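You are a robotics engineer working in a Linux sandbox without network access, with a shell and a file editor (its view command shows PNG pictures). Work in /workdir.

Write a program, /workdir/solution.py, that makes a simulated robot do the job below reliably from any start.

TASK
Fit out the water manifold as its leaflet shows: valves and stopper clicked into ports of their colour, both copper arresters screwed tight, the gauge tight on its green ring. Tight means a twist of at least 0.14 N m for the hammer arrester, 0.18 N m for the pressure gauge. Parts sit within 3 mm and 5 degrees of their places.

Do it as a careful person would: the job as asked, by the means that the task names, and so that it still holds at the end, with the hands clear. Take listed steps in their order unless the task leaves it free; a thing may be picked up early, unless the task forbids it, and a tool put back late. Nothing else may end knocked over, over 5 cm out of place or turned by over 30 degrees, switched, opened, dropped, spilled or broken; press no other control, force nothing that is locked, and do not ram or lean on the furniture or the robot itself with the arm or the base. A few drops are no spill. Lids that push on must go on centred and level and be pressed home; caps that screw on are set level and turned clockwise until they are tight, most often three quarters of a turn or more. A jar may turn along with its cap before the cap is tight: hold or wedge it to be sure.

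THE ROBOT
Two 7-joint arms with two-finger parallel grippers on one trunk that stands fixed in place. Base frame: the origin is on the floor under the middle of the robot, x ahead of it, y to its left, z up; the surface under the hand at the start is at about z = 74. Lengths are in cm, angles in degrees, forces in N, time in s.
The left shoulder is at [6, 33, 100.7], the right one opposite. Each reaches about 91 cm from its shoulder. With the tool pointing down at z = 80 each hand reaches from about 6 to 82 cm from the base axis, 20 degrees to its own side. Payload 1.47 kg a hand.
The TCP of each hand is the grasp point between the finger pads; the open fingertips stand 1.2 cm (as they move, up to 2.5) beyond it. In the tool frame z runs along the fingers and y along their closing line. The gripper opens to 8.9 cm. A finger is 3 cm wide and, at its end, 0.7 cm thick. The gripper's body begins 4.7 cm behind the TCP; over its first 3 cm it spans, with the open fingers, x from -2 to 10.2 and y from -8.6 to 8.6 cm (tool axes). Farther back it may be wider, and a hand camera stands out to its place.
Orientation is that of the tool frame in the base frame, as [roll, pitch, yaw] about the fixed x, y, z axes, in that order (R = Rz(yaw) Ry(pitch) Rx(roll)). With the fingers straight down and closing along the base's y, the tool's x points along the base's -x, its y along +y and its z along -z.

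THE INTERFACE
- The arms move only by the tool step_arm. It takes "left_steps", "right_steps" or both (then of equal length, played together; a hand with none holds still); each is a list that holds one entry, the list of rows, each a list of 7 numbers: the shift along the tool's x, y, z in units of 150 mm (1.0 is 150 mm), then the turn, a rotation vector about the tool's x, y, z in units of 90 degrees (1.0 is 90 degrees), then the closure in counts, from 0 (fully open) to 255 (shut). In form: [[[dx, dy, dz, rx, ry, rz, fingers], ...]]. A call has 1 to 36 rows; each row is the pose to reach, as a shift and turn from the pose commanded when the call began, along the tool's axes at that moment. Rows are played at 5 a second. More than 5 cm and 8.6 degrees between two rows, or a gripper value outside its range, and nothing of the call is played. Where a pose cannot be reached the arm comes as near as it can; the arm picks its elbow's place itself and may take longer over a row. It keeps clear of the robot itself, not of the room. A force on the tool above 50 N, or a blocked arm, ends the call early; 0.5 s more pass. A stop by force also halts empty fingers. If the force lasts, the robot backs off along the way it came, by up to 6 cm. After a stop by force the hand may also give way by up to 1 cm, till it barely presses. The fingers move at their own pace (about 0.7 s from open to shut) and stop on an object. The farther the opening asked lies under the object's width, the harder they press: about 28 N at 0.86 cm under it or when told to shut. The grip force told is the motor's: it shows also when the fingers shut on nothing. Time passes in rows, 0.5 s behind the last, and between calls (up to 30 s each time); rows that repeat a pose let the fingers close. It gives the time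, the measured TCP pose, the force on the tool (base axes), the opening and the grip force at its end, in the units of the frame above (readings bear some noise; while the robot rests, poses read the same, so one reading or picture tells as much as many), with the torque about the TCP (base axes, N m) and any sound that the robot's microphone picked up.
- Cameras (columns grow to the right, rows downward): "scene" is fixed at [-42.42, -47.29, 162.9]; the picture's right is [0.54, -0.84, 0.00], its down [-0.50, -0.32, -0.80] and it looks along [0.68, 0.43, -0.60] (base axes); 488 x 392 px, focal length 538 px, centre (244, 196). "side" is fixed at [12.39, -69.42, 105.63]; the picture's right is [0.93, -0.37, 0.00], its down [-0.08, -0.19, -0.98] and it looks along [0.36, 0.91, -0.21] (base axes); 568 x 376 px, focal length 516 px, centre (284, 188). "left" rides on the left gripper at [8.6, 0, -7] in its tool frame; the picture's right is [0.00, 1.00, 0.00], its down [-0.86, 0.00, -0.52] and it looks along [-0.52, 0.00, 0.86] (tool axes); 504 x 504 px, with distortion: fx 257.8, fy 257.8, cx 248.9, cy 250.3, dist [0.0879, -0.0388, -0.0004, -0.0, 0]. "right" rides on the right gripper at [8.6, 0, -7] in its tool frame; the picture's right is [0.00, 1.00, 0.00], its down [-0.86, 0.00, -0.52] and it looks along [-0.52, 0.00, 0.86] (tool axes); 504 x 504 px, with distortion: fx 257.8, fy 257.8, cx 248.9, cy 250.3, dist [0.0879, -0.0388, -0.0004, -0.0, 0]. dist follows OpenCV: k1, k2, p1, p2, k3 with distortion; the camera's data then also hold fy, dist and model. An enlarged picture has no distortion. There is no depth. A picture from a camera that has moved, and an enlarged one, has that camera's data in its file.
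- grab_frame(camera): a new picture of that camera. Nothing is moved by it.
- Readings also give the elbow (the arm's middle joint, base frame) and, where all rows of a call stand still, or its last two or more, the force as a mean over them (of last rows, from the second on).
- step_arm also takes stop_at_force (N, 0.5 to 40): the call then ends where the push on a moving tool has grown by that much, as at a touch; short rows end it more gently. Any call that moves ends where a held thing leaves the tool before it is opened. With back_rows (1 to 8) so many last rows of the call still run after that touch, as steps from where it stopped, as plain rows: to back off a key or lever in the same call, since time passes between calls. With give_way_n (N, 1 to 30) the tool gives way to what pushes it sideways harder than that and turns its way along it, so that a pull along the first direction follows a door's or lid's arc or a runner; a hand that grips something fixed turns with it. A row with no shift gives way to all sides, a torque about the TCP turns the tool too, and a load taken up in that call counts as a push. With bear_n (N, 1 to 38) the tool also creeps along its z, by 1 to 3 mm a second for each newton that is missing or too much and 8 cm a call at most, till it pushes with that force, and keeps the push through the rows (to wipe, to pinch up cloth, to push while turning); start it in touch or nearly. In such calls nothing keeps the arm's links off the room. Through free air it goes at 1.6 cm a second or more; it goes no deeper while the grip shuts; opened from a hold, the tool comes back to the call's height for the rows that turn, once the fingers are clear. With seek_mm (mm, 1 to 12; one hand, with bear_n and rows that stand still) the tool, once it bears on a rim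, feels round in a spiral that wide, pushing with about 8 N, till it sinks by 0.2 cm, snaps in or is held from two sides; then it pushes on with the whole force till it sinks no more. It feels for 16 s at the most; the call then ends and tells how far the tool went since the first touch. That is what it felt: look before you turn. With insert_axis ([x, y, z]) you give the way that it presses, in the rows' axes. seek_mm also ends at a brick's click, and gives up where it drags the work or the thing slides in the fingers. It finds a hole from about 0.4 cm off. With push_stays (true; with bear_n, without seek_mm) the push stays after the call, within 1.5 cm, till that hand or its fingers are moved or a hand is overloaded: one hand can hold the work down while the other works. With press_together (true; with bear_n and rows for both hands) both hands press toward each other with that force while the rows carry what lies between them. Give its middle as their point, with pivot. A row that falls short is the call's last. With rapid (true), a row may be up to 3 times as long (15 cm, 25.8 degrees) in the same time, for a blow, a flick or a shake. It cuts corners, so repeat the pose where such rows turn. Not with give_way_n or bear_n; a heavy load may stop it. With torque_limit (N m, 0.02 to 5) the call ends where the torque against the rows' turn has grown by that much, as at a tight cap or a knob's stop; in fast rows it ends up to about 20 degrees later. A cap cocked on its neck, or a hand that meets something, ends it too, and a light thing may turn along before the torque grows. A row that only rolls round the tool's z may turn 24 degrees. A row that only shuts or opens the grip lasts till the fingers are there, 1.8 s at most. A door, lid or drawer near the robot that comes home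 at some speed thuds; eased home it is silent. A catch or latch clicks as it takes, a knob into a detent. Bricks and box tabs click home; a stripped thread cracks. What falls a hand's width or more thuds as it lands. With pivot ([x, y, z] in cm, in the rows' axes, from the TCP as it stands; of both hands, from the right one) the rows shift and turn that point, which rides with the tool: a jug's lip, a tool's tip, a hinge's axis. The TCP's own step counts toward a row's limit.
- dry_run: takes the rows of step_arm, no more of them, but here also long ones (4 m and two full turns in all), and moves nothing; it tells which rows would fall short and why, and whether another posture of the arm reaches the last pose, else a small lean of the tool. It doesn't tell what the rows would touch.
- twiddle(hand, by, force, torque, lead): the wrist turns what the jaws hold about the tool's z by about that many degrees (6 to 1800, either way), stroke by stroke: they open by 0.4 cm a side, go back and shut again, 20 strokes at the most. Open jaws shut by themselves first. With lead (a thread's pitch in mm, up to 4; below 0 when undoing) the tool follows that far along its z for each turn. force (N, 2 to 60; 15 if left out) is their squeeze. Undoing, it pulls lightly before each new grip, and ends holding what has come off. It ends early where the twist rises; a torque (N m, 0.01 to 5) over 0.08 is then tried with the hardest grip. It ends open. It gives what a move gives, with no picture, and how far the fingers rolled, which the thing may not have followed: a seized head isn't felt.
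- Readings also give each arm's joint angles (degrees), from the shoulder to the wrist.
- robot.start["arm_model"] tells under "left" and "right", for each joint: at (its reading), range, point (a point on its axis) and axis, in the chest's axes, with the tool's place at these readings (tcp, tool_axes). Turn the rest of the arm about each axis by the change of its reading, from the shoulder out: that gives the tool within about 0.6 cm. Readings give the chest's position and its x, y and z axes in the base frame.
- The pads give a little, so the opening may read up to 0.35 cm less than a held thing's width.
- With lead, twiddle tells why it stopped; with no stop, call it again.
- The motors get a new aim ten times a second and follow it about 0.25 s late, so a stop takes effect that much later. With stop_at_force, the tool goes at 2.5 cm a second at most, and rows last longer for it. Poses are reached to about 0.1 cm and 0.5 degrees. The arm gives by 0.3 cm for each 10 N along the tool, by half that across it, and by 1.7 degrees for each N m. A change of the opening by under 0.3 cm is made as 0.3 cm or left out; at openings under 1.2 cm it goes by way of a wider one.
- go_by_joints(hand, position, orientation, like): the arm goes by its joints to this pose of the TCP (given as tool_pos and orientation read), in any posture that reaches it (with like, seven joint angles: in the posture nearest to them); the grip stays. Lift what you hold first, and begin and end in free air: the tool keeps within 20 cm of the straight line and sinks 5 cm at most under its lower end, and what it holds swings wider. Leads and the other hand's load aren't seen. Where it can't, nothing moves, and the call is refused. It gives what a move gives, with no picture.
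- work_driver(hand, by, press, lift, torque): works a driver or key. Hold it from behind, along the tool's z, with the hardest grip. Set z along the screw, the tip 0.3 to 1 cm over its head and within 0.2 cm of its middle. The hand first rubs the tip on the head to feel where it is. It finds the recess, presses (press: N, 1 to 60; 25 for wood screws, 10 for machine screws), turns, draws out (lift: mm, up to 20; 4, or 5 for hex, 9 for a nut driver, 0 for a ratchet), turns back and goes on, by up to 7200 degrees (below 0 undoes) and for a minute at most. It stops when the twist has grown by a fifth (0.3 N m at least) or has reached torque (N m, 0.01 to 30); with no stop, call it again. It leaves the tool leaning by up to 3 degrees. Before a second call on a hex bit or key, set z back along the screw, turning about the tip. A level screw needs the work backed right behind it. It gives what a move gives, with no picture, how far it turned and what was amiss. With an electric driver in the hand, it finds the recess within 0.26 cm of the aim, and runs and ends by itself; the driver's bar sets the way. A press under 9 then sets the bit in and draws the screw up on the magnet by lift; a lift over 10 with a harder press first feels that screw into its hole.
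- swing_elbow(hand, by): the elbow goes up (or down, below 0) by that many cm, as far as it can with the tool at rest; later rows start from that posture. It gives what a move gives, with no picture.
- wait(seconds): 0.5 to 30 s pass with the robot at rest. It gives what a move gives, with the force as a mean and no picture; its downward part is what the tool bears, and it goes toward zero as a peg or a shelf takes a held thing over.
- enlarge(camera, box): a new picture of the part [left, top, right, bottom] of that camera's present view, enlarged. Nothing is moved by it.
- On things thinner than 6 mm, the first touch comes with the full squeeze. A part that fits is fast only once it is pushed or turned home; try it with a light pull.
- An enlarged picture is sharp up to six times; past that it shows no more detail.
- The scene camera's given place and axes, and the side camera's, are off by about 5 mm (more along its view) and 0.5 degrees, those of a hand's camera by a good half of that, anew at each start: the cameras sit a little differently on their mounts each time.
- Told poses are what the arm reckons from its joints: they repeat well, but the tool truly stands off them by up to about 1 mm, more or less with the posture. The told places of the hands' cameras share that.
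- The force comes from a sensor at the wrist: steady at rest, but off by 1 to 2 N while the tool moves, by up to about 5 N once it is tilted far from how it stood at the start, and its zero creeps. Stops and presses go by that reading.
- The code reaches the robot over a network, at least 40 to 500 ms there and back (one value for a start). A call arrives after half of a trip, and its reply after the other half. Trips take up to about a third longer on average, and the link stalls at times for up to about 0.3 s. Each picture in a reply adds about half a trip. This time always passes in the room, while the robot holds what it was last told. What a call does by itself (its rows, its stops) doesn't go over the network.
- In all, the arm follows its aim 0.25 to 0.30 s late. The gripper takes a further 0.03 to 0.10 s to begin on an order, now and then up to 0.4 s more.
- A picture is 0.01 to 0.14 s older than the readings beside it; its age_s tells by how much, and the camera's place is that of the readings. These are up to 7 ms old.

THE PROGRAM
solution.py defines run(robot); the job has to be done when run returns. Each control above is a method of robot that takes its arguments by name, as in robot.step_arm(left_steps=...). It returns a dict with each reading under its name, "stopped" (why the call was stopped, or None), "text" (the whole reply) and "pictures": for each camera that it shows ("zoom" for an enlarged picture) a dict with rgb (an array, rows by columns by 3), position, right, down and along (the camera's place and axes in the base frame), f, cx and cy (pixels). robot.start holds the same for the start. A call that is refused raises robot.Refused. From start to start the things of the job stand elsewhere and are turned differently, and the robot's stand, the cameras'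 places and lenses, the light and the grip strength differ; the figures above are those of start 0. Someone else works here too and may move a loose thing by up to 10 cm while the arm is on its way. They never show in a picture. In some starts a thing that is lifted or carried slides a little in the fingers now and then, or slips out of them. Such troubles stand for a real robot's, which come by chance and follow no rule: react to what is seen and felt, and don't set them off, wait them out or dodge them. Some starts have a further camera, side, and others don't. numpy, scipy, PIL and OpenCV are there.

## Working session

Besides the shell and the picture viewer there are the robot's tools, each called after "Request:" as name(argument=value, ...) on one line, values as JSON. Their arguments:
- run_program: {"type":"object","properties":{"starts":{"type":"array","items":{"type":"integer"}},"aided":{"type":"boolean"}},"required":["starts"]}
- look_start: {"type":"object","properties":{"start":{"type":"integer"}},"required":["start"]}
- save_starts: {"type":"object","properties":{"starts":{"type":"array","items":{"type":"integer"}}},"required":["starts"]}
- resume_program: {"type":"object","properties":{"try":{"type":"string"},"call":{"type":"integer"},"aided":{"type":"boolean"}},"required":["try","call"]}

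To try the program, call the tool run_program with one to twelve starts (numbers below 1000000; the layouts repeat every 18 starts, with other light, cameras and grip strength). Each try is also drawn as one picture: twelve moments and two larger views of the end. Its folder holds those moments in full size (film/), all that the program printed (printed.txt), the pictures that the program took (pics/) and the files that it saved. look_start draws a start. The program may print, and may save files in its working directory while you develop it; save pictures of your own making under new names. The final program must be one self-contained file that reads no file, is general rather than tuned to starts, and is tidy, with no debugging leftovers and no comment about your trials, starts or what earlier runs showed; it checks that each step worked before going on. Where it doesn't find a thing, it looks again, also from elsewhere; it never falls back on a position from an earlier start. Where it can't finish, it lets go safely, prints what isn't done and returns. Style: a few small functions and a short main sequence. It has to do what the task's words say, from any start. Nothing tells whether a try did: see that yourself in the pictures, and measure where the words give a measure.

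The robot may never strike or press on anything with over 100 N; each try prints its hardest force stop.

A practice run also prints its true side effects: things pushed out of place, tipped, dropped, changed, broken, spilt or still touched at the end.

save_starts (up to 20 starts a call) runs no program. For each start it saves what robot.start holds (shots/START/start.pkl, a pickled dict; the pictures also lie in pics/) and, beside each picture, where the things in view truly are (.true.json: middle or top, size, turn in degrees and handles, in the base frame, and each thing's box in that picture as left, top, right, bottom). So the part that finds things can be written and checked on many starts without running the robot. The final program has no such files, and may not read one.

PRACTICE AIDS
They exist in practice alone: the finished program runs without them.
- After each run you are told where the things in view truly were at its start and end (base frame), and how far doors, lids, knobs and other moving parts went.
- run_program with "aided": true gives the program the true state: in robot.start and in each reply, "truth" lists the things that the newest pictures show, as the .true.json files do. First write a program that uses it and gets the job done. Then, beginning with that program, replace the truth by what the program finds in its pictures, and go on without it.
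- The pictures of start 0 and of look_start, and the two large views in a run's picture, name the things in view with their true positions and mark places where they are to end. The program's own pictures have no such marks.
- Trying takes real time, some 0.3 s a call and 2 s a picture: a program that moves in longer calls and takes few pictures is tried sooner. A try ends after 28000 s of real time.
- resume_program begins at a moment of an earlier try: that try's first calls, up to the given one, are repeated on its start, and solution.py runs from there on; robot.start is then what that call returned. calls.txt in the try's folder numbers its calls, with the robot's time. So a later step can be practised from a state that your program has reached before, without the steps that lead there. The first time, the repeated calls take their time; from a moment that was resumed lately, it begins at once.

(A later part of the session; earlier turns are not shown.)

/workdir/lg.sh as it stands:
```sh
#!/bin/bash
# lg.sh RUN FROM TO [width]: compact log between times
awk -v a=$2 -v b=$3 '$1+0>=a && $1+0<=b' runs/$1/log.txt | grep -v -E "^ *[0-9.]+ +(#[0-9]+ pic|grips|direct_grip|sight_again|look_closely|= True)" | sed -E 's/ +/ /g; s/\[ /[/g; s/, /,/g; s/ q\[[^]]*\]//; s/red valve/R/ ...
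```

Request:
run_program(starts=[30,31,32,33,35,52,45,37,40], aided=true)

```text
start 30: the program ran to its end; ended at 1115 s after 670 calls; force stops 0; side effects: none; picture: runs/023_start30/film.png
truly, at the start (base frame, cm): sealing ring middle [22.5, 3.1, 74.4], turned 116.0 degrees; valve cartridge middle [23.3, 0.6, 75.3], turned -26.0 degrees; valve cartridge middle [35.3, 36.5, 75.3], turned -74.0 degrees; valve cartridge middle [38.8, -6.0, 76.2], turned -38.0 degrees; blanking stopper middle [24.0, -16.3, 75.2], turned -164.0 degrees; valve cartridge middle [28.0, 40.7, 75.3], turned -169.0 degrees; valve cartridge middle [39.4, 4.0, 77.1], turned -3.0 degrees; valve cartridge middle [20.2, 31.9, 75.4], turned 118.0 degrees; valve cartridge middle [32.4, -15.0, 75.4], turned -110.0 degrees; hammer arrester middle [35.2, 8.9, 75.3], turned -11.0 degrees; hammer arrester middle [30.7, -0.4, 75.3], turned -147.0 degrees; pressure gauge middle [44.9, -16.1, 76.2], turned -36.0 degrees; valve block middle [28.3, 18.5, 75.0], turned -90.0 degrees; key tin middle [50.0, -34.0, 74.8], turned -87.0 degrees; green mailer left inner wall middle [35.0, -34.1, 74.1], turned to 0.0 degrees (shut 90.0, open 0.0); green mailer left wall top middle [35.0, -37.5, 74.1], turned to 0.0 degrees (shut 90.0, open 0.0)
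truly, at the end (base frame, cm): sealing ring middle [22.5, 3.1, 74.4], turned 116.0 degrees; valve cartridge middle [42.6, 12.6, 80.4], turned -157.0 degrees; valve cartridge middle [49.4, 23.0, 80.4], turned -37.0 degrees; valve cartridge middle [42.6, 23.0, 80.4], turned -120.0 degrees; blanking stopper middle [49.4, 12.6, 79.9], turned -93.0 degrees; valve cartridge middle [49.4, 7.4, 80.4], turned -98.0 degrees; valve cartridge middle [36.1, 16.3, 76.3], turned 113.0 degrees; valve cartridge middle [42.6, 17.8, 80.4], turned -76.0 degrees; valve cartridge middle [49.4, 17.8, 80.4], turned -60.0 degrees; hammer arrester middle [35.2, 8.9, 75.3], turned -11.0 degrees; hammer arrester middle [30.7, -0.4, 75.3], turned -147.0 degrees; pressure gauge middle [44.9, -16.1, 76.2], turned -36.0 degrees; green mailer left front ear middle [26.0, -41.9, 74.1], turned to -0.0 degrees (shut 90.0, open 0.0); green mailer left inner wall middle [35.0, -34.1, 74.1], turned to 0.0 degrees (shut 90.0, open 0.0); green mailer left wall top middle [35.0, -37.5, 74.1], turned to 0.0 degrees (shut 90.0, open 0.0)
truly, parts that move: green mailer left inner wall turns from 90 (shut) to 0 (open) degrees: 0 at the start, 0 to 0 on the way, 0 at the end; green mailer left wall top turns from 90 (shut) to 0 (open) degrees: 0 at the start, 0 to 0 on the way, 0 at the end; green mailer left front ear turns from 90 (shut) to 0 (open) degrees: -0 at the start, -0 to -0 on the way, -0 at the end; green mailer left outer wall turns from 90 (shut) to 0 (open) degrees: -0 at the start, -0 to -0 on the way, -0 at the end; green mailer left lid wing turns from 90 (shut) to 0 (open) degrees: 0 at the start, 0 to 0 on the way, 0 at the end; green mailer left back ear turns from 90 (shut) to 0 (open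) degrees: 0 at the start, 0 to 0 on the way, 0 at the end; green mailer lid turns from 90 (shut) to 0 (open) degrees: -0 at the start, -0 to -0 on the way, -0 at the end
320 red valve, attempt 1: the red valve slipped out of the fingers
339 red valve, attempt 2: there is no way to grip the red valve
351 red valve, attempt 3: there is no way to grip the red valve
364 red valve, attempt 4: there is no way to grip the red valve
604 stopper, attempt 1: the stopper slipped out of the fingers
665 GAVE UP stopper picture cap
692 blue valve, attempt 1: the blue valve slipped out of the fingers
1111 GAVE UP blue valve picture cap
1111 Stopped: stress over. Not fitted: blue valve, blue valve, ring, arrester, arrester, gauge
1114 END fitted 6 pics 221 cpu 167 real 1688 MB 325

start 31: the program ran to its end; ended at 754 s after 378 calls; force stops 0; side effects: none; picture: runs/023_start31/film.png
truly, at the start (base frame, cm): sealing ring middle [24.2, -3.6, 74.4], turned 177.0 degrees; valve cartridge middle [34.4, 46.9, 75.4], turned -2.0 degrees; valve cartridge middle [50.3, 36.1, 75.3], turned 19.0 degrees; valve cartridge middle [27.9, 5.4, 75.3], turned -109.0 degrees; blanking stopper middle [36.7, 37.3, 75.2], turned 120.0 degrees; valve cartridge middle [36.1, 10.3, 75.5], turned 122.0 degrees; valve cartridge middle [48.3, 44.7, 75.4], turned -134.0 degrees; valve cartridge middle [25.5, 40.3, 75.4], turned -126.0 degrees; valve cartridge middle [18.8, 11.7, 75.4], turned -123.0 degrees; hammer arrester middle [34.1, -10.9, 75.3], turned 142.0 degrees; hammer arrester middle [23.4, -9.9, 75.3], turned 41.0 degrees; pressure gauge middle [35.2, -1.8, 76.2], turned -14.0 degrees; valve block middle [28.3, 23.5, 75.0], turned -90.0 degrees; leaflet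 middle [70.8, 25.2, 87.3], turned -78.0 degrees; green mailer left inner wall middle [35.0, -29.1, 74.1], turned to 0.0 degrees (shut 90.0, open 0.0)
truly, at the end (base frame, cm): sealing ring middle [24.2, -3.6, 74.4], turned 177.0 degrees; valve cartridge middle [34.4, 46.9, 75.4], turned -2.0 degrees; valve cartridge middle [49.4, 28.0, 80.4], turned 75.0 degrees; valve cartridge middle [27.9, 5.4, 75.3], turned -109.0 degrees; blanking stopper middle [36.7, 37.3, 75.2], turned 120.0 degrees; valve cartridge middle [45.9, 17.5, 76.1], turned -173.0 degrees; valve cartridge middle [48.3, 44.7, 75.4], turned -134.0 degrees; valve cartridge middle [25.5, 40.3, 75.4], turned -126.0 degrees; valve cartridge middle [46.3, 24.6, 76.0], turned -11.0 degrees; hammer arrester middle [34.1, -10.9, 75.3], turned 142.0 degrees; hammer arrester middle [23.4, -9.9, 75.3], turned 41.0 degrees; pressure gauge middle [35.2, -1.8, 76.2], turned -14.0 degrees; green mailer left front ear middle [26.0, -36.9, 74.1], turned to -0.0 degrees (shut 90.0, open 0.0); valve block middle [28.3, 23.5, 75.0], turned -90.0 degrees; green mailer left wall top middle [35.0, -32.5, 74.1], turned to 0.0 degrees (shut 90.0, open 0.0); green mailer left outer wall middle [35.0, -36.0, 74.1], turned to -0.0 degrees (shut 90.0, open 0.0)
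truly, parts that move: green mailer left inner wall turns from 90 (shut) to 0 (open) degrees: 0 at the start, 0 to 0 on the way, 0 at the end; green mailer left front ear turns from 90 (shut) to 0 (open) degrees: -0 at the start, -0 to -0 on the way, -0 at the end; green mailer left wall top turns from 90 (shut) to 0 (open) degrees: 0 at the start, 0 to 0 on the way, 0 at the end; green mailer left outer wall turns from 90 (shut) to 0 (open) degrees: -0 at the start, -0 to -0 on the way, -0 at the end; green mailer left back ear turns from 90 (shut) to 0 (open) degrees: 0 at the start, 0 to 0 on the way, 0 at the end
170 red valve, attempt 1: the red valve slipped out of the fingers
186 red valve, attempt 2: there is no way to grip the red valve
276 red valve, attempt 1: there is no way to grip the red valve
320 red valve, attempt 2: the red valve slipped out of the fingers
338 red valve, attempt 3: there is no way to grip the red valve
368 red valve, attempt 4: there is no way to grip the red valve
390 red valve, attempt 5: there is no way to grip the red valve
411 red valve, attempt 6: there is no way to grip the red valve
438 red valve, attempt 7: there is no way to grip the red valve
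459 red valve, attempt 8: there is no way to grip the red valve
481 red valve, attempt 9: there is no way to grip the red valve
504 red valve, attempt 10: there is no way to grip the red valve
504 GAVE UP red valve the red valve could not be fitted
517 red valve, attempt 1: there is no way to grip the red valve
542 red valve, attempt 2: there is no way to grip the red valve
568 red valve, attempt 3: there is no way to grip the red valve
590 red valve, attempt 4: there is no way to grip the red valve
612 red valve, attempt 5: there is no way to grip the red valve
636 red valve, attempt 6: there is no way to grip the red valve
659 red valve, attempt 7: there is no way to grip the red valve
697 red valve, attempt 8: the fingers met something at the red valve
714 red valve, attempt 9: there is no way to grip the red valve
739 red valve, attempt 10: there is no way to grip the red valve
739 GAVE UP red valve the red valve could not be fitted
739 Stopped: stress over. Not fitted: red valve, red valve, stopper, blue valve, blue valve, blue valve, blue valve, ring, arrester, arrester, gauge
753 END fitted 1 pics 157 cpu 227 real 1199 MB 324

start 32: the program ran to its end; ended at 737 s after 466 calls; force stops 0; side effects: none; picture: runs/023_start32/film.png
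truly, at the start (base frame, cm): sealing ring middle [20.3, 20.3, 74.4], turned 100.0 degrees; valve cartridge middle [25.3, 37.6, 75.2], turned 71.0 degrees; valve cartridge middle [34.4, 43.4, 75.3], turned 131.0 degrees; valve cartridge middle [29.3, -10.9, 75.3], turned -168.0 degrees; blanking stopper middle [22.1, 7.7, 75.2], turned -113.0 degrees; valve cartridge middle [49.8, 40.4, 75.4], turned -84.0 degrees; valve cartridge middle [36.5, 25.5, 75.4], turned 94.0 degrees; valve cartridge middle [34.2, -4.6, 75.4], turned 142.0 degrees; valve cartridge middle [21.0, 13.0, 75.4], turned -112.0 degrees; hammer arrester middle [27.9, 5.3, 75.3], turned 146.0 degrees; hammer arrester middle [38.3, -13.2, 75.3], turned 4.0 degrees; pressure gauge middle [35.1, 6.7, 76.2], turned 112.0 degrees; valve block middle [28.3, 23.5, 75.0], turned -90.0 degrees; leaflet middle [70.5, 3.9, 87.3], turned -78.0 degrees; green mailer left inner wall middle [35.0, -29.1, 74.1], turned to 0.0 degrees (shut 90.0, open 0.0); key tin middle [50.0, -29.0, 74.8], turned -87.0 degrees
truly, at the end (base frame, cm): sealing ring middle [20.3, 20.3, 74.4], turned 100.0 degrees; valve cartridge middle [25.3, 37.6, 75.2], turned 71.0 degrees; valve cartridge middle [34.4, 43.4, 75.3], turned 131.0 degrees; valve cartridge middle [29.3, -10.9, 75.3], turned -168.0 degrees; blanking stopper middle [22.1, 7.7, 75.2], turned -113.0 degrees; valve cartridge middle [49.4, 28.0, 80.4], turned -127.0 degrees; valve cartridge middle [36.5, 25.5, 75.4], turned 94.0 degrees; valve cartridge middle [34.2, -4.6, 75.4], turned 142.0 degrees; valve cartridge middle [57.3, 49.1, 75.3], turned -20.0 degrees; hammer arrester middle [27.9, 5.3, 75.3], turned 146.0 degrees; hammer arrester middle [38.3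, -13.2, 75.3], turned 4.0 degrees; pressure gauge middle [35.1, 6.7, 76.2], turned 112.0 degrees; green mailer left front ear middle [26.0, -36.9, 74.1], turned to -0.0 degrees (shut 90.0, open 0.0); valve block middle [28.3, 23.5, 75.0], turned -90.0 degrees; green mailer left wall top middle [35.0, -32.5, 74.1], turned to 0.0 degrees (shut 90.0, open 0.0); green mailer left outer wall middle [35.0, -36.0, 74.1], turned to -0.0 degrees (shut 90.0, open 0.0)
truly, parts that move: green mailer left inner wall turns from 90 (shut) to 0 (open) degrees: 0 at the start, 0 to 0 on the way, 0 at the end; green mailer left front ear turns from 90 (shut) to 0 (open) degrees: -0 at the start, -0 to -0 on the way, -0 at the end; green mailer left wall top turns from 90 (shut) to 0 (open) degrees: 0 at the start, 0 to 0 on the way, 0 at the end; green mailer left outer wall turns from 90 (shut) to 0 (open) degrees: -0 at the start, -0 to -0 on the way, -0 at the end; green mailer front wall turns from 90 (shut) to 0 (open) degrees: 0 at the start, 0 to 0 on the way, 0 at the end
177 red valve, attempt 1: the red valve slipped out of the fingers
286 red valve, attempt 1: no clear way for the arm
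311 red valve, attempt 2: no clear way for the arm
337 red valve, attempt 3: no clear way for the arm
359 red valve, attempt 4: no clear way for the arm
381 red valve, attempt 5: no clear way for the arm
407 red valve, attempt 6: no clear way for the arm
428 red valve, attempt 7: no clear way for the arm
455 red valve, attempt 8: no clear way for the arm
476 red valve, attempt 9: no clear way for the arm
503 red valve, attempt 10: no clear way for the arm
503 GAVE UP red valve the red valve could not be fitted
514 red valve, attempt 1: no clear way for the arm
540 red valve, attempt 2: no clear way for the arm
566 red valve, attempt 3: no clear way for the arm
591 red valve, attempt 4: no clear way for the arm
616 red valve, attempt 5: no clear way for the arm
642 red valve, attempt 6: no clear way for the arm
667 red valve, attempt 7: no clear way for the arm
693 red valve, attempt 8: no clear way for the arm
718 red valve, attempt 9: no clear way for the arm
737 red valve, attempt 10: no clear way for the arm
737 GAVE UP red valve the red valve could not be fitted
737 Stopped: stress over. Not fitted: red valve, red valve, stopper, blue valve, blue valve, blue valve, blue valve, ring, arrester, arrester, gauge
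737 END fitted 1 pics 162 cpu 114 real 1126 MB 326

start 33: the program ran to its end; ended at 915 s after 525 calls; force stops 0; side effects: none; picture: runs/023_start33/film.png
truly, at the start (base frame, cm): sealing ring middle [44.2, 43.3, 74.4], turned -176.0 degrees; valve cartridge middle [40.1, 3.4, 75.4], turned -13.0 degrees; valve cartridge middle [48.8, 38.2, 75.3], turned 151.0 degrees; valve cartridge middle [62.0, 33.1, 75.3], turned -130.0 degrees; blanking stopper middle [35.5, 15.5, 75.2], turned -114.0 degrees; valve cartridge middle [54.3, 32.0, 75.3], turned 83.0 degrees; valve cartridge middle [47.2, 4.7, 75.4], turned -9.0 degrees; valve cartridge middle [49.8, 15.6, 75.3], turned 162.0 degrees; valve cartridge middle [35.3, 26.5, 75.4], turned -91.0 degrees; hammer arrester middle [49.0, -19.9, 75.3], turned 167.0 degrees; hammer arrester middle [47.7, -3.9, 75.3], turned -172.0 degrees; pressure gauge middle [38.9, -8.0, 76.2], turned -87.0 degrees; valve block middle [43.3, 18.5, 75.0], turned -90.0 degrees
truly, at the end (base frame, cm): sealing ring middle [44.2, 43.3, 74.4], turned -176.0 degrees; valve cartridge middle [40.1, 3.4, 75.4], turned -13.0 degrees; valve cartridge middle [64.4, 7.4, 80.4], turned -54.0 degrees; valve cartridge middle [62.2, 37.6, 75.2], turned 145.0 degrees; blanking stopper middle [64.4, 12.6, 79.9], turned 163.0 degrees; valve cartridge middle [60.8, 23.7, 76.1], turned 162.0 degrees; valve cartridge middle [47.2, 4.7, 75.4], turned -9.0 degrees; valve cartridge middle [49.8, 15.6, 75.3], turned 162.0 degrees; valve cartridge middle [64.4, 23.0, 80.4], turned -104.0 degrees; hammer arrester middle [49.0, -19.9, 75.3], turned 167.0 degrees; hammer arrester middle [47.7, -3.9, 75.3], turned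 -172.0 degrees; pressure gauge middle [38.9, -8.0, 76.2], turned -87.0 degrees
truly, parts that move: green mailer left inner wall turns from 90 (shut) to 0 (open) degrees: 0 at the start, 0 to 0 on the way, 0 at the end; green mailer left front ear turns from 90 (shut) to 0 (open) degrees: -0 at the start, -0 to -0 on the way, -0 at the end; green mailer left wall top turns from 90 (shut) to 0 (open) degrees: 0 at the start, 0 to 0 on the way, 0 at the end; green mailer left outer wall turns from 90 (shut) to 0 (open) degrees: -0 at the start, -0 to -0 on the way, -0 at the end; green mailer left back ear turns from 90 (shut) to 0 (open) degrees: 0 at the start, 0 to 0 on the way, 0 at the end; green mailer left lid wing turns from 90 (shut) to 0 (open) degrees: 0 at the start, 0 to 0 on the way, 0 at the end; green mailer lid turns from 90 (shut) to 0 (open) degrees: -0 at the start, -0 to -0 on the way, -0 at the end; green mailer front wall turns from 90 (shut) to 0 (open) degrees: 0 at the start, 0 to 0 on the way, 0 at the end
157 red valve, attempt 1: the red valve slipped out of the fingers
215 red valve, attempt 2: there is no way to grip the red valve
326 red valve, attempt 1: the red valve slipped out of the fingers
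520 GAVE UP red valve picture cap
559 red valve, attempt 1: there is no way to grip the red valve
697 stopper, attempt 1: there is no way to grip the stopper
787 stopper, attempt 2: the stopper slipped out of the fingers
911 GAVE UP stopper picture cap
911 Stopped: stress over. Not fitted: red valve, stopper, blue valve, blue valve, blue valve, blue valve, ring, arrester, arrester, gauge
914 END fitted 2 pics 198 cpu 151 real 1384 MB 300

start 35: the program ran to its end; ended at 1760 s after 955 calls; force stops 2, the hardest at 50 N; side effects: mf gauge on the floor; picture: runs/023_start35/film.png
truly, at the start (base frame, cm): sealing ring middle [49.2, -5.0, 74.4], turned -112.0 degrees; valve cartridge middle [41.0, 43.7, 75.4], turned 39.0 degrees; valve cartridge middle [53.6, 15.3, 77.1], turned 115.0 degrees; valve cartridge middle [59.7, -15.2, 75.3], turned 32.0 degrees; blanking stopper middle [35.8, 11.4, 75.2], turned 8.0 degrees; valve cartridge middle [54.8, 31.6, 75.3], turned 5.0 degrees; valve cartridge middle [39.5, 37.1, 75.4], turned 35.0 degrees; valve cartridge middle [46.4, 35.5, 75.4], turned -105.0 degrees; valve cartridge middle [50.1, 9.4, 75.4], turned 120.0 degrees; hammer arrester middle [41.1, 0.5, 75.3], turned 90.0 degrees; hammer arrester middle [48.2, -21.6, 75.3], turned 8.0 degrees; pressure gauge middle [38.7, -5.9, 76.2], turned -157.0 degrees; valve block middle [43.3, 18.5, 75.0], turned -90.0 degrees; green mailer left inner wall middle [50.0, -34.1, 74.1], turned to 0.0 degrees (shut 90.0, open 0.0); green mailer left wall top middle [50.0, -37.5, 74.1], turned to 0.0 degrees (shut 90.0, open 0.0); key tin middle [65.0, -34.0, 74.8], turned -87.0 degrees
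truly, at the end (base frame, cm): sealing ring middle [57.6, -3.7, 79.0], turned -107.0 degrees; valve cartridge middle [57.6, 17.8, 80.4], turned -105.0 degrees; valve cartridge middle [64.4, 23.0, 80.4], turned 144.0 degrees; valve cartridge middle [57.6, 23.0, 80.4], turned 36.0 degrees; blanking stopper middle [64.4, 12.6, 79.8], turned -90.0 degrees; valve cartridge middle [64.4, 7.4, 80.4], turned -111.0 degrees; valve cartridge middle [57.6, 7.4, 80.4], turned -135.0 degrees; valve cartridge middle [57.6, 12.6, 80.4], turned -113.0 degrees; valve cartridge middle [64.4, 17.8, 80.4], turned 112.0 degrees; hammer arrester middle [57.6, 1.6, 82.5], turned -5.0 degrees; hammer arrester middle [64.4, 1.6, 82.5], turned 70.0 degrees; pressure gauge middle [95.7, -35.6, 2.2], turned -116.0 degrees
truly, parts that move: green mailer left inner wall turns from 90 (shut) to 0 (open) degrees: 0 at the start, 0 to 0 on the way, 0 at the end; green mailer left wall top turns from 90 (shut) to 0 (open) degrees: 0 at the start, 0 to 0 on the way, 0 at the end; green mailer left outer wall turns from 90 (shut) to 0 (open) degrees: -0 at the start, -0 to -0 on the way, -0 at the end; green mailer left front ear turns from 90 (shut) to 0 (open) degrees: -0 at the start, -0 to -0 on the way, -0 at the end; green mailer left back ear turns from 90 (shut) to 0 (open) degrees: 0 at the start, 0 to 0 on the way, 0 at the end; green mailer left lid wing turns from 90 (shut) to 0 (open) degrees: 0 at the start, 0 to 0 on the way, 0 at the end
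206 !! 105 step_arm stopped in row 1 (left hand): the force on the tool passed its limit at 50 N (the readings are from after the  snap
237 red valve, attempt 1: the red valve slipped out of the fingers
436 red valve, attempt 1: the red valve slipped out of the fingers
700 blue valve, attempt 1: the blue valve slipped out of the fingers
954 !! 498 step_arm stopped in row 1 (left hand): the force on the tool passed its limit at 50 N (the readings are from after the  snap
1062 ring, attempt 1: the ring slipped out of the fingers
1154 arrester, attempt 1: the arrester slipped out of the fingers
1395 arrester, attempt 1: the arrester slipped out of the fingers
1596 gauge, attempt 1: the gauge slipped out of the fingers
1755 GAVE UP gauge picture cap
1759 END fitted 11 pics 222 cpu 122 real 2558 MB 300

start 52: the program ran to its end; ended at 865 s after 594 calls; force stops 0; side effects: mf valve2 on the floor; picture: runs/023_start52/film.png
truly, at the start (base frame, cm): sealing ring middle [45.6, -2.6, 74.4], turned -87.0 degrees; valve cartridge middle [61.0, 20.2, 75.4], turned -116.0 degrees; valve cartridge middle [45.2, 7.5, 75.3], turned 167.0 degrees; valve cartridge middle [60.6, 14.4, 75.3], turned 166.0 degrees; blanking stopper middle [49.3, 34.4, 75.2], turned -132.0 degrees; valve cartridge middle [57.4, 5.0, 75.4], turned 177.0 degrees; valve cartridge middle [44.7, 14.2, 75.4], turned 162.0 degrees; valve cartridge middle [64.7, 28.1, 75.8], turned 62.0 degrees; valve cartridge middle [59.9, 39.2, 75.4], turned 166.0 degrees; hammer arrester middle [56.9, -3.7, 75.3], turned -7.0 degrees; hammer arrester middle [50.6, 3.2, 75.3], turned -8.0 degrees; pressure gauge middle [58.3, -12.1, 76.2], turned 13.0 degrees; valve block middle [53.3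, 18.5, 75.0], turned -90.0 degrees; green mailer left inner wall middle [60.0, -34.1, 74.1], turned to 0.0 degrees (shut 90.0, open 0.0); green mailer left wall top middle [60.0, -37.5, 74.1], turned to 0.0 degrees (shut 90.0, open 0.0)
truly, at the end (base frame, cm): sealing ring middle [45.6, -2.6, 74.4], turned -87.0 degrees; valve cartridge middle [61.0, 20.2, 75.4], turned -116.0 degrees; valve cartridge middle [45.2, 30.3, 1.3], turned 72.0 degrees; valve cartridge middle [60.6, 14.4, 75.3], turned 166.0 degrees; blanking stopper middle [63.5, 9.7, 75.9], turned -80.0 degrees; valve cartridge middle [74.4, 23.0, 80.4], turned 97.0 degrees; valve cartridge middle [44.7, 14.2, 75.4], turned 162.0 degrees; valve cartridge middle [64.7, 28.1, 75.8], turned 62.0 degrees; valve cartridge middle [74.3, 17.8, 80.4], turned 66.0 degrees; hammer arrester middle [56.9, -3.7, 75.3], turned -7.0 degrees; hammer arrester middle [50.6, 3.2, 75.3], turned -8.0 degrees; pressure gauge middle [58.3, -12.1, 76.2], turned 13.0 degrees; side window middle [-10.0, 55.6, 108.5], slid to -0.0 (shut 0.0, open 30.0)
truly, parts that move: green mailer left inner wall turns from 90 (shut) to 0 (open) degrees: 0 at the start, 0 to 0 on the way, 0 at the end; green mailer left wall top turns from 90 (shut) to 0 (open) degrees: 0 at the start, 0 to 0 on the way, 0 at the end; side window slides from 0 (shut) to 300 (open) mm: -0 at the start, -0 to -0 on the way, -0 at the end; green mailer left front ear turns from 90 (shut) to 0 (open) degrees: -0 at the start, -0 to -0 on the way, -0 at the end; green mailer left outer wall turns from 90 (shut) to 0 (open) degrees: -0 at the start, -0 to -0 on the way, -0 at the end; green mailer left lid wing turns from 90 (shut) to 0 (open) degrees: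 0 at the start, 0 to 0 on the way, 0 at the end; green mailer left back ear turns from 90 (shut) to 0 (open) degrees: 0 at the start, 0 to 0 on the way, 0 at the end
110 red valve, attempt 1: the red valve was not gripped well
252 red valve, attempt 1: the red valve slipped out of the fingers
367 !! 226 step_arm stopped in row 1 (left hand): the arm was blocked; the commanded pose is now the measured one None
373 red valve, attempt 2: it is not home
448 red valve, attempt 3: it is not home
466 red valve, attempt 4: the red valve did not come free
688 GAVE UP red valve picture cap
838 stopper, attempt 1: the stopper slipped out of the fingers
862 GAVE UP stopper picture cap
862 Stopped: stress over. Not fitted: red valve, stopper, blue valve, blue valve, blue valve, blue valve, ring, arrester, arrester, gauge
865 END fitted 2 pics 197 cpu 148 real 1399 MB 285

start 45: the program ran to its end; ended at 806 s after 528 calls; force stops 0; side effects: none; picture: runs/023_start45/film.png
truly, at the start (base frame, cm): sealing ring middle [37.3, -13.3, 74.4], turned -57.0 degrees; valve cartridge middle [42.2, 20.1, 75.9], turned -176.0 degrees; valve cartridge middle [52.8, 33.7, 75.4], turned -17.0 degrees; valve cartridge middle [32.8, 35.6, 75.3], turned 130.0 degrees; blanking stopper middle [26.0, 16.5, 75.2], turned 170.0 degrees; valve cartridge middle [44.0, 31.8, 75.4], turned -68.0 degrees; valve cartridge middle [27.3, 1.8, 75.4], turned 84.0 degrees; valve cartridge middle [36.3, -23.2, 75.4], turned 61.0 degrees; valve cartridge middle [40.6, -2.1, 75.3], turned 180.0 degrees; hammer arrester middle [34.7, 0.8, 75.3], turned -148.0 degrees; hammer arrester middle [23.9, 8.2, 75.3], turned -29.0 degrees; pressure gauge middle [24.5, -6.0, 76.2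], turned -130.0 degrees; valve block middle [33.3, 18.5, 75.0], turned -90.0 degrees; green mailer left inner wall middle [40.0, -34.1, 74.1], turned to 0.0 degrees (shut 90.0, open 0.0); key tin middle [55.0, -34.0, 74.8], turned -87.0 degrees; green mailer left wall top middle [40.0, -37.5, 74.1], turned to 0.0 degrees (shut 90.0, open 0.0)
truly, at the end (base frame, cm): sealing ring middle [37.3, -13.3, 74.4], turned -57.0 degrees; valve cartridge middle [42.2, 20.1, 75.9], turned -176.0 degrees; valve cartridge middle [54.4, 17.8, 80.4], turned 97.0 degrees; valve cartridge middle [32.8, 35.6, 75.3], turned 130.0 degrees; blanking stopper middle [62.1, 14.4, 75.1], turned 157.0 degrees; valve cartridge middle [51.3, 20.4, 77.1], turned 17.0 degrees; valve cartridge middle [27.3, 1.8, 75.4], turned 84.0 degrees; valve cartridge middle [36.3, -23.2, 75.4], turned 61.0 degrees; valve cartridge middle [54.4, 23.0, 80.4], turned 67.0 degrees; hammer arrester middle [34.7, 0.8, 75.3], turned -148.0 degrees; hammer arrester middle [23.9, 8.2, 75.3], turned -29.0 degrees; pressure gauge middle [24.5, -6.0, 76.2], turned -130.0 degrees; green mailer left front ear middle [31.0, -41.9, 74.1], turned to -0.0 degrees (shut 90.0, open 0.0)
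truly, parts that move: green mailer left inner wall turns from 90 (shut) to 0 (open) degrees: 0 at the start, 0 to 0 on the way, 0 at the end; green mailer left wall top turns from 90 (shut) to 0 (open) degrees: 0 at the start, 0 to 0 on the way, 0 at the end; green mailer left front ear turns from 90 (shut) to 0 (open) degrees: -0 at the start, -0 to -0 on the way, -0 at the end; green mailer left outer wall turns from 90 (shut) to 0 (open) degrees: -0 at the start, -0 to -0 on the way, -0 at the end; green mailer left back ear turns from 90 (shut) to 0 (open) degrees: 0 at the start, 0 to 0 on the way, 0 at the end; green mailer left lid wing turns from 90 (shut) to 0 (open) degrees: 0 at the start, 0 to 0 on the way, 0 at the end
165 red valve, attempt 1: the red valve slipped out of the fingers
291 red valve, attempt 1: the red valve slipped out of the fingers
545 red valve, attempt 1: there is no way to grip the red valve
576 red valve, attempt 2: there is no way to grip the red valve
583 red valve, attempt 3: there is no way to grip the red valve
607 GAVE UP red valve picture cap
639 stopper, attempt 1: the stopper slipped out of the fingers
734 stopper, attempt 2: the stopper slipped out of the fingers
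804 GAVE UP stopper picture cap
804 Stopped: stress over. Not fitted: red valve, stopper, blue valve, blue valve, blue valve, blue valve, ring, arrester, arrester, gauge
805 END fitted 2 pics 191 cpu 163 real 1327 MB 324

start 37: the program ran to its end; ended at 2040 s after 1198 calls; force stops 0; side effects: none; picture: runs/023_start37/film.png
truly, at the start (base frame, cm): sealing ring middle [41.9, -8.5, 74.4], turned -89.0 degrees; valve cartridge middle [54.5, 35.2, 75.4], turned -41.0 degrees; valve cartridge middle [39.7, 32.5, 75.3], turned 71.0 degrees; valve cartridge middle [33.2, -2.1, 75.3], turned -144.0 degrees; blanking stopper middle [50.0, 41.5, 75.2], turned 161.0 degrees; valve cartridge middle [46.2, 24.4, 75.5], turned -166.0 degrees; valve cartridge middle [48.3, -1.2, 76.2], turned -16.0 degrees; valve cartridge middle [41.1, 43.5, 75.4], turned -144.0 degrees; valve cartridge middle [31.2, 22.9, 75.3], turned 173.0 degrees; hammer arrester middle [41.4, 1.5, 77.9], turned -100.0 degrees; hammer arrester middle [48.9, -15.3, 75.3], turned -119.0 degrees; pressure gauge middle [34.3, -10.8, 76.2], turned 47.0 degrees; valve block middle [38.3, 18.5, 75.0], turned -90.0 degrees; green mailer left inner wall middle [45.0, -34.1, 74.1], turned to 0.0 degrees (shut 90.0, open 0.0); green mailer left wall top middle [45.0, -37.5, 74.1], turned to 0.0 degrees (shut 90.0, open 0.0); key tin middle [60.0, -34.0, 74.8], turned -87.0 degrees
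truly, at the end (base frame, cm): sealing ring middle [52.6, -3.9, 79.0], turned -123.0 degrees; valve cartridge middle [52.6, 7.4, 80.4], turned -171.0 degrees; valve cartridge middle [59.4, 23.0, 80.4], turned -113.0 degrees; valve cartridge middle [52.6, 23.0, 80.4], turned -115.0 degrees; blanking stopper middle [50.7, 43.8, 75.1], turned 73.0 degrees; valve cartridge middle [59.4, 17.8, 80.4], turned 84.0 degrees; valve cartridge middle [52.6, 12.6, 80.4], turned -82.0 degrees; valve cartridge middle [52.6, 17.8, 80.4], turned -52.0 degrees; valve cartridge middle [59.4, 7.4, 80.4], turned 39.0 degrees; hammer arrester middle [52.6, 1.6, 82.5], turned -45.0 degrees; hammer arrester middle [59.4, 1.6, 82.5], turned 73.0 degrees; pressure gauge middle [89.9, -32.4, 76.2], turned -42.0 degrees
truly, parts that move: green mailer left inner wall turns from 90 (shut) to 0 (open) degrees: 0 at the start, 0 to 0 on the way, 0 at the end; green mailer left wall top turns from 90 (shut) to 0 (open) degrees: 0 at the start, 0 to 0 on the way, 0 at the end; green mailer left outer wall turns from 90 (shut) to 0 (open) degrees: -0 at the start, -0 to -0 on the way, -0 at the end; green mailer left front ear turns from 90 (shut) to 0 (open) degrees: -0 at the start, -0 to -0 on the way, -0 at the end; green mailer left back ear turns from 90 (shut) to 0 (open) degrees: 0 at the start, 0 to 0 on the way, 0 at the end; green mailer left lid wing turns from 90 (shut) to 0 (open) degrees: 0 at the start, 0 to 0 on the way, 0 at the end; green mailer front wall turns from 90 (shut) to 0 (open) degrees: 0 at the start, 0 to 0 on the way, 0 at the end
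179 red valve, attempt 1: the red valve slipped out of the fingers
363 red valve, attempt 1: the red valve slipped out of the fingers
799 GAVE UP stopper picture cap
868 blue valve, attempt 1: the blue valve slipped out of the fingers
970 !! 554 go_by_joints stopped (left hand): the held thing left the tool; the commanded pose is now the measured one thud
970 blue valve, attempt 1: the blue valve slipped out of the fingers
1283 blue valve, attempt 1: the blue valve slipped out of the fingers
1481 !! 857 go_by_joints stopped (right hand): the held thing left the tool; the commanded pose is now the measured one thud
1481 arrester, attempt 1: the arrester slipped out of the fingers
1659 arrester, attempt 1: the arrester slipped out of the fingers
1877 gauge, attempt 1: the gauge slipped out of the fingers
2037 GAVE UP gauge picture cap
2037 Stopped: stress over. Not fitted: arrester, gauge
2039 END fitted 10 pics 314 cpu 199 real 2981 MB 320

start 40: the program ran to its end; ended at 1473 s after 869 calls; force stops 0; side effects: none; picture: runs/023_start40/film.png
truly, at the start (base frame, cm): sealing ring middle [32.2, 0.7, 74.4], turned -67.0 degrees; valve cartridge middle [37.7, 8.1, 76.2], turned -101.0 degrees; valve cartridge middle [36.0, 15.5, 75.3], turned -180.0 degrees; valve cartridge middle [43.0, -8.8, 75.3], turned 111.0 degrees; blanking stopper middle [35.5, 34.7, 75.2], turned -168.0 degrees; valve cartridge middle [29.6, 7.0, 75.3], turned -1.0 degrees; valve cartridge middle [34.7, 44.5, 75.4], turned 109.0 degrees; valve cartridge middle [43.3, 39.1, 75.4], turned 177.0 degrees; valve cartridge middle [38.5, 20.6, 77.1], turned 64.0 degrees; hammer arrester middle [20.0, 21.6, 75.3], turned -177.0 degrees; hammer arrester middle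 [20.3, 11.7, 75.3], turned -178.0 degrees; pressure gauge middle [25.4, -8.8, 76.2], turned 63.0 degrees; valve block middle [28.3, 23.5, 75.0], turned -90.0 degrees; green mailer left inner wall middle [35.0, -29.1, 74.1], turned to 0.0 degrees (shut 90.0, open 0.0); key tin middle [50.0, -29.0, 74.8], turned -87.0 degrees; green mailer left wall top middle [35.0, -32.5, 74.1], turned to 0.0 degrees (shut 90.0, open 0.0)
truly, at the end (base frame, cm): sealing ring middle [42.5, 1.3, 79.0], turned 164.0 degrees; valve cartridge middle [45.9, 16.4, 76.1], turned 8.0 degrees; valve cartridge middle [49.4, 22.8, 80.4], turned -38.0 degrees; valve cartridge middle [42.6, 28.0, 80.4], turned -119.0 degrees; blanking stopper middle [49.4, 17.6, 79.8], turned -179.0 degrees; valve cartridge middle [49.4, 28.0, 80.4], turned -60.0 degrees; valve cartridge middle [42.6, 17.6, 80.4], turned -29.0 degrees; valve cartridge middle [42.6, 22.8, 80.4], turned -119.0 degrees; valve cartridge middle [49.4, 12.4, 80.4], turned -112.0 degrees; hammer arrester middle [42.6, 6.6, 82.5], turned 131.0 degrees; hammer arrester middle [49.4, 6.6, 82.5], turned 174.0 degrees; pressure gauge middle [29.9, -26.6, 76.5], turned -177.0 degrees; green mailer left front ear middle [26.1, -36.9, 74.2], turned to 0.0 degrees (shut 90.0, open 0.0); valve block middle [28.2, 23.5, 75.0], turned -90.0 degrees; green mailer left wall top middle [35.0, -32.5, 74.2], turned to -0.1 degrees (shut 90.0, open 0.0); green mailer left outer wall middle [35.0, -36.0, 74.2], turned to 0.1 degrees (shut 90.0, open 0.0)
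truly, parts that move: green mailer left inner wall turns from 90 (shut) to 0 (open) degrees: 0 at the start, 0 to 0 on the way, -0 at the end; green mailer left wall top turns from 90 (shut) to 0 (open) degrees: 0 at the start, -0.1 to 0 on the way, -0.1 at the end; green mailer left front ear turns from 90 (shut) to 0 (open) degrees: -0 at the start, -0 to -0 on the way, 0 at the end; green mailer left outer wall turns from 90 (shut) to 0 (open) degrees: -0 at the start, -0 to 0.1 on the way, 0.1 at the end; green mailer left back ear turns from 90 (shut) to 0 (open) degrees: 0 at the start, 0 to 0 on the way, -0 at the end; green mailer left lid wing turns from 90 (shut) to 0 (open) degrees: -0 at the start, -0 to -0 on the way, -0 at the end
132 red valve, attempt 1: the red valve slipped out of the fingers
549 blue valve, attempt 1: the blue valve slipped out of the fingers
762 blue valve, attempt 1: there is no way to grip the blue valve
777 blue valve, attempt 2: there is no way to grip the blue valve
792 blue valve, attempt 3: there is no way to grip the blue valve
809 blue valve, attempt 4: there is no way to grip the blue valve
827 blue valve, attempt 5: there is no way to grip the blue valve
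843 blue valve, attempt 6: there is no way to grip the blue valve
861 blue valve, attempt 7: there is no way to grip the blue valve
879 blue valve, attempt 8: there is no way to grip the blue valve
895 blue valve, attempt 9: there is no way to grip the blue valve
912 blue valve, attempt 10: there is no way to grip the blue valve
912 GAVE UP blue valve the blue valve could not be fitted
945 ring, attempt 1: the ring slipped out of the fingers
1314 gauge, attempt 1: the gauge slipped out of the fingers
1471 GAVE UP gauge picture cap
1471 Stopped: stress over. Not fitted: arrester, gauge
1472 END fitted 10 pics 232 cpu 210 real 2336 MB 297
```

```bash
cd /workdir; for s in 30 31 32 33 35 52 45 37 40; do echo "== $s"; grep -E "DROP|GAVE|PRINT.*attempt|= <(red|blue|stop|ring|arr|gau)|= None" runs/023_start$s/log.txt | awk '/DROP/{n=3; print; next} /= </{if(n>0){n-=2; print}; next} /GAVE/{print}' | sed -E 's/ +/ /g; s/\[ /[/g; s/red valve/R/; s/blue valve/B/; s/\([0-9.]+s\)//; s/ err\[[^]]*\]//' | cut -c1-90; done
```

```text
== 30
 317.6 DROP R [3.44 -2.32 18.76]
 339.3 = <R [14.35 1.2 1.34] [-0.43 0.9 0.04] 0.68 tilt88/90> 
 351.6 = <R [14.41 1.19 1.28] [-0.41 0.91 0. ] 0.71 tilt90/90> 
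 601.4 DROP stopper [3.41 2.92 17.48]
 665.6 PRINT GAVE UP stopper picture cap
 670.9 = <B [-6.7 -5.53 4.51] [-0.03 -0. 1. ] 0.73 tilt2/0> 
 689.5 DROP B [-3.27 12.06 18.54]
 704.4 = <B [-8.36 -14.7 2.21] [-0.78 0.62 0.01] 0.75 tilt89/90> 
 772.8 = <B [-25.17 21.08 1.44] [0.47 -0.88 0.03] 0.74 tilt88/90> 
1111.2 PRINT GAVE UP B picture cap
== 31
 166.8 DROP R [0.56 13.56 17.52]
 186.0 = <R [0.01 8.6 2.31] [-0.14 -0.98 0.14] 0.63 tilt82/83> 
 200.3 = <R [2.92 21.03 1.64] [-0.93 -0.29 0.21] 0.76 tilt78/78> 
 316.9 DROP R [-2.88 3.05 15.61]
 338.0 = <R [0.02 8.54 2.39] [-0.14 -0.98 0.16] 0.63 tilt81/83> 
 368.0 = <R [-0.31 4.25 2.19] [-0.11 0.99 -0.01] 0.65 tilt90/90> 
 504.1 PRINT GAVE UP R the red valve could not be fitted
 739.6 PRINT GAVE UP R the red valve could not be fitted
== 32
 175.1 DROP R [4. 15.31 18.3 ]
 191.3 = <R [3.66 27.25 1.39] [-0.11 0.99 -0. ] 0.71 tilt90/90> 
 222.2 = <R [1.31 25.49 1.38] [-0.87 -0.49 0.02] 0.71 tilt89/90> 
 503.6 PRINT GAVE UP R the red valve could not be fitted
 737.0 PRINT GAVE UP R the red valve could not be fitted
== 33
 154.1 DROP R [2.27 14.46 17.44]
 173.3 = <R [0.1 15.35 2.06] [0.3 0.95 0.01] 0.64 tilt90/90> 
 182.9 = <B [1.83 24.43 1.62] [0.62 0.75 0.25] 0.76 tilt76/78> 
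 323.2 DROP R [2.61 9.78 18.27]
 520.2 PRINT GAVE UP R picture cap
 559.8 = <R [-0.44 36.97 1.35] [-0.95 -0.3 0.02] 0.78 tilt89/90> 
 578.5 = <R [-0.42 36.92 1.34] [-0.95 -0.31 0. ] 0.79 tilt90/90> 
 784.4 DROP stopper [3.39 2.93 17.54]
 911.7 PRINT GAVE UP stopper picture cap
== 35
 234.3 DROP R [3.38 8.21 18.8 ]
 252.6 = <R [-10.11 -1.4 1.41] [0.51 -0.86 -0. ] 0.81 tilt90/90> 
 289.4 = <R [-3.24 26.52 1.31] [-0.87 -0.49 0.01] 0.74 tilt89/90> 
 433.5 DROP R [6.61 -1.04 19.41]
 464.9 = <R [13.74 22.81 1.36] [0.05 1. 0.01] 0.76 tilt89/90> 
 498.4 = <R [1.05 26.06 1.37] [-0.97 -0.23 0.02] 0.75 tilt89/90> 
 696.9 DROP B [-3.46 13.38 18.77]
 709.9 = <B [-3.92 13.04 8.96] [-0.14 -0.07 0.99] 0.72 tilt9/10> 
 777.1 = <B [-20.89 33.29 1.42] [-0.78 -0.63 -0.01] 0.78 tilt90/90> 
1059.4 DROP ring [-3.74 -13.47 15.72]
1076.8 = <ring [-13.99 -7.44 0.41] [0.01 0. 1. ] 0.96 tilt0/0> 
1125.5 = <arrester [-19.13 -9.11 1.27] [1. 0.01 -0.02] 0.85 tilt91/90> 
1151.8 DROP arrester [3.44 -7.98 20.36]
1173.0 = <arrester [-12.74 -32.08 1.29] [0.15 -0.99 -0.02] 0.90 tilt91/90> 
1334.7 = <arrester [12.14 2.63 1.28] [-0.02 -1. 0. ] 0.86 tilt90/90> 
1392.4 DROP arrester [-0.72 -15.34 17.51]
1414.0 = <arrester [4.42 -24.26 1.29] [0.99 -0.12 -0. ] 0.87 tilt90/90> 
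1447.6 = <arrester [-10.92 -25.88 1.26] [0.71 0.71 -0.01] 0.80 tilt90/90> 
1593.2 DROP gauge [-7.25 -14.75 18.72]
1755.9 PRINT GAVE UP gauge picture cap
== 52
 688.3 PRINT GAVE UP R picture cap
 835.4 DROP stopper [3.45 2.91 17.5 ]
 862.7 PRINT GAVE UP stopper picture cap
== 45
 163.1 DROP R [3.17 13.92 18.7 ]
 177.2 = <R [-10.32 -13.32 1.4 ] [-0. -1. 0.02] 0.76 tilt89/90> 
 238.7 = <R [0.48 24.46 1.42] [-0.96 0.29 0. ] 0.78 tilt90/90> 
 288.6 DROP R [3.35 8.13 18.78]
 305.2 = <R [0.03 0.88 2.06] [-0.02 1. 0.01] 0.67 tilt89/90> 
 337.1 = <R [1.21 -26.13 1.46] [-0.73 0.67 0.11] 0.71 tilt84/83> 
 607.8 PRINT GAVE UP R picture cap
 732.0 DROP stopper [3.79 3.76 17.69]
 804.0 PRINT GAVE UP stopper picture cap
== 37
 176.5 DROP R [3.39 13.32 18.74]
 195.7 = <R [-17.48 23.37 1.4 ] [-0.95 0.32 0.01] 0.76 tilt90/90> 
 233.0 = <R [-17.21 -29.88 1.41] [-0.49 0.87 -0. ] 0.77 tilt90/90> 
 360.8 DROP R [3.89 8.11 18.99]
 376.2 = <R [11.37 9.18 1.43] [0.97 -0.23 -0.03] 0.72 tilt92/93> 
 422.8 = <R [-17.03 -29.67 1.41] [-1. 0.01 -0.01] 0.78 tilt90/90> 
 799.0 PRINT GAVE UP stopper picture cap
 865.2 DROP B [-3.34 13.32 18.76]
 875.5 = <B [-3.25 13.61 9.06] [0.04 0.09 1. ] 0.70 tilt5/5> 
 952.7 = <B [-4.21 29.24 1.4 ] [0.95 -0.31 -0. ] 0.77 tilt90/90> 
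1280.3 DROP B [-3.4 -2.33 18.77]
1317.0 = <B [-12.34 -8.98 1.36] [-0.28 0.96 0.02] 0.71 tilt89/90> 
1351.6 = <B [-17.17 -29.8 1.4 ] [-0.5 0.87 0. ] 0.77 tilt90/90> 
1656.4 DROP arrester [-3.35 -8.08 20.31]
1675.2 = <arrester [3.12 -5.36 5.31] [0.99 0.12 0.08] 0.67 tilt86/90> 
1707.0 = <arrester [1.2 -26.18 1.27] [0.49 0.87 -0. ] 0.83 tilt90/90> 
1874.4 DROP gauge [-3.37 -13.33 19.82]
2037.7 PRINT GAVE UP gauge picture cap
== 40
 129.6 DROP R [1.13 11.22 18.07]
 142.9 = <R [-17.73 -7.58 1.62] [-0.97 0.03 0.24] 0.79 tilt76/78> 
 210.4 = <R [-9.96 -0.61 1.36] [0.01 -1. -0. ] 0.73 tilt90/90> 
 546.6 DROP B [-0.7 3.56 17.19]
 571.5 = <B [-2.48 -24.82 1.57] [0.35 -0.91 0.21] 0.80 tilt78/78> 
 632.2 = <B [-1.27 24.35 1.42] [1. -0.05 0.02] 0.76 tilt89/90> 
 912.9 PRINT GAVE UP B the blue valve could not be fitted
 942.9 DROP ring [-3.37 -13.35 15.99]
 967.4 = <ring [-11.34 10.03 0.46] [0.02 -0.01 1. ] 0.95 tilt1/180> 
1018.5 = <arrester [-25.68 -2.11 1.28] [-0.04 1. -0. ] 0.81 tilt90/90> 
1311.9 DROP gauge [-8.52 -17.55 17.76]
1471.0 PRINT GAVE UP gauge picture cap
```

```bash
cd /workdir; flt(){ grep -v -E "^ *[0-9.]+ #|prior score" | cut -c1-${1:-150}; }; echo 30; ./lg.sh 023_start30 603 612 200 | flt; echo 33; ./lg.sh 023_start33 786 795 200| flt; echo 37; ./lg.sh 023_start37 560 800 200 | flt 130 | head -50
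```

```text
30
 604.2 PRINT stopper,attempt 1: the stopper slipped out of the fingers
 604.2 seated <stopper [3.4 2.95 6.49] [0. 0. 1.] 1.00 err[0.01 0.08 -0.25] tilt0/0> 0.90
 609.1 fit <stopper [3.02 3.78 4.86] [0.17 -0.37 0.91] 0.34 err[-0.51 1.21 -1.81] tilt24/0>
 609.1 = False (0.4s)
 609.1 scan [3.39 1.37 18.83]
33
 787.5 PRINT stopper,attempt 2: the stopper slipped out of the fingers
 787.5 seated <stopper [3.4 2.95 6.49] [0. 0. 1.] 1.00 err[0.04 0.05 -0.22] tilt0/0> 0.90
 793.5 fit <stopper [3.14 3.34 7.26] [0.07 -0.17 0.98] 0.60 err[-0.27 0.58 0.57] tilt11/0>
 793.5 = False (0.4s)
37
 560.9 sight_held right
 564.7 fit <R [3.45 -2.3 18.69] [-0. -0. 1.] 0.60 err[0.19 -0.06 0.24] tilt0/1>
 564.7 HELD prior <R [3.38 -2.22 18.81] [0. 0. 1.] 1.00 err[0.12 0.01 0.37] tilt0/1> seen <R [3.38 -2.22 18.81] [0. 0. 1.] 1.00 er
 579.9 fasten <R [3.4 -2.25 7.78] [0. 0. 1.] 1.00 err[0.04 0.08 -0.67] tilt0/1>
 579.9 press [3.4 -2.25 8.67] 35
 601.9 = 82.75 (0.2s)
 601.9 fit stopper [3.4 2.95 4. ]
 609.0 scan [3.08 -2.31 20.35] False
 614.5 scan [7. -0. 1.3] False
 618.7 scan [7. -14. 1.3] False
 622.0 scan [7. 14. 1.3] False
 626.4 scan [-7. 0. 1.3] False
 631.0 scan [-7. -14. 1.3] False
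 635.0 scan [-7. 14. 1.3] False
 641.8 scan [7. -28. 1.3] False
 648.0 scan [7. 28. 1.3] False
 654.5 scan [-7. -28. 1.3] False
 660.7 scan [-7. 28. 1.3] False
 673.3 scan [7. -42. 1.3] False
 682.6 scan [-21. 0. 1.3] False
 687.9 scan [-7. -42. 1.3] False
 693.4 scan [-21. -14. 1.3] False
 698.7 scan [-21. 14. 1.3] False
 706.5 scan [-21. -28. 1.3] False
 713.3 scan [-21. 28. 1.3] False
 720.9 scan [-21. -42. 1.3] False
 728.1 scan [3.08 -2.31 20.35] True
 735.9 scan [7. -0. 1.3] True
 760.8 scan [7. -14. 1.3] True
 799.0 PRINT GAVE UP stopper picture cap
 799.0 TRUTH [('sealing ring',[-14.3,-18.1,0.4],0),('valve cartridge',[-2.4,28.2,1.3],90),('valve cartridge',[3.5,13.3,6.4],0),('v
 799.0 fit B [-3.4 13.35 4. ]
```

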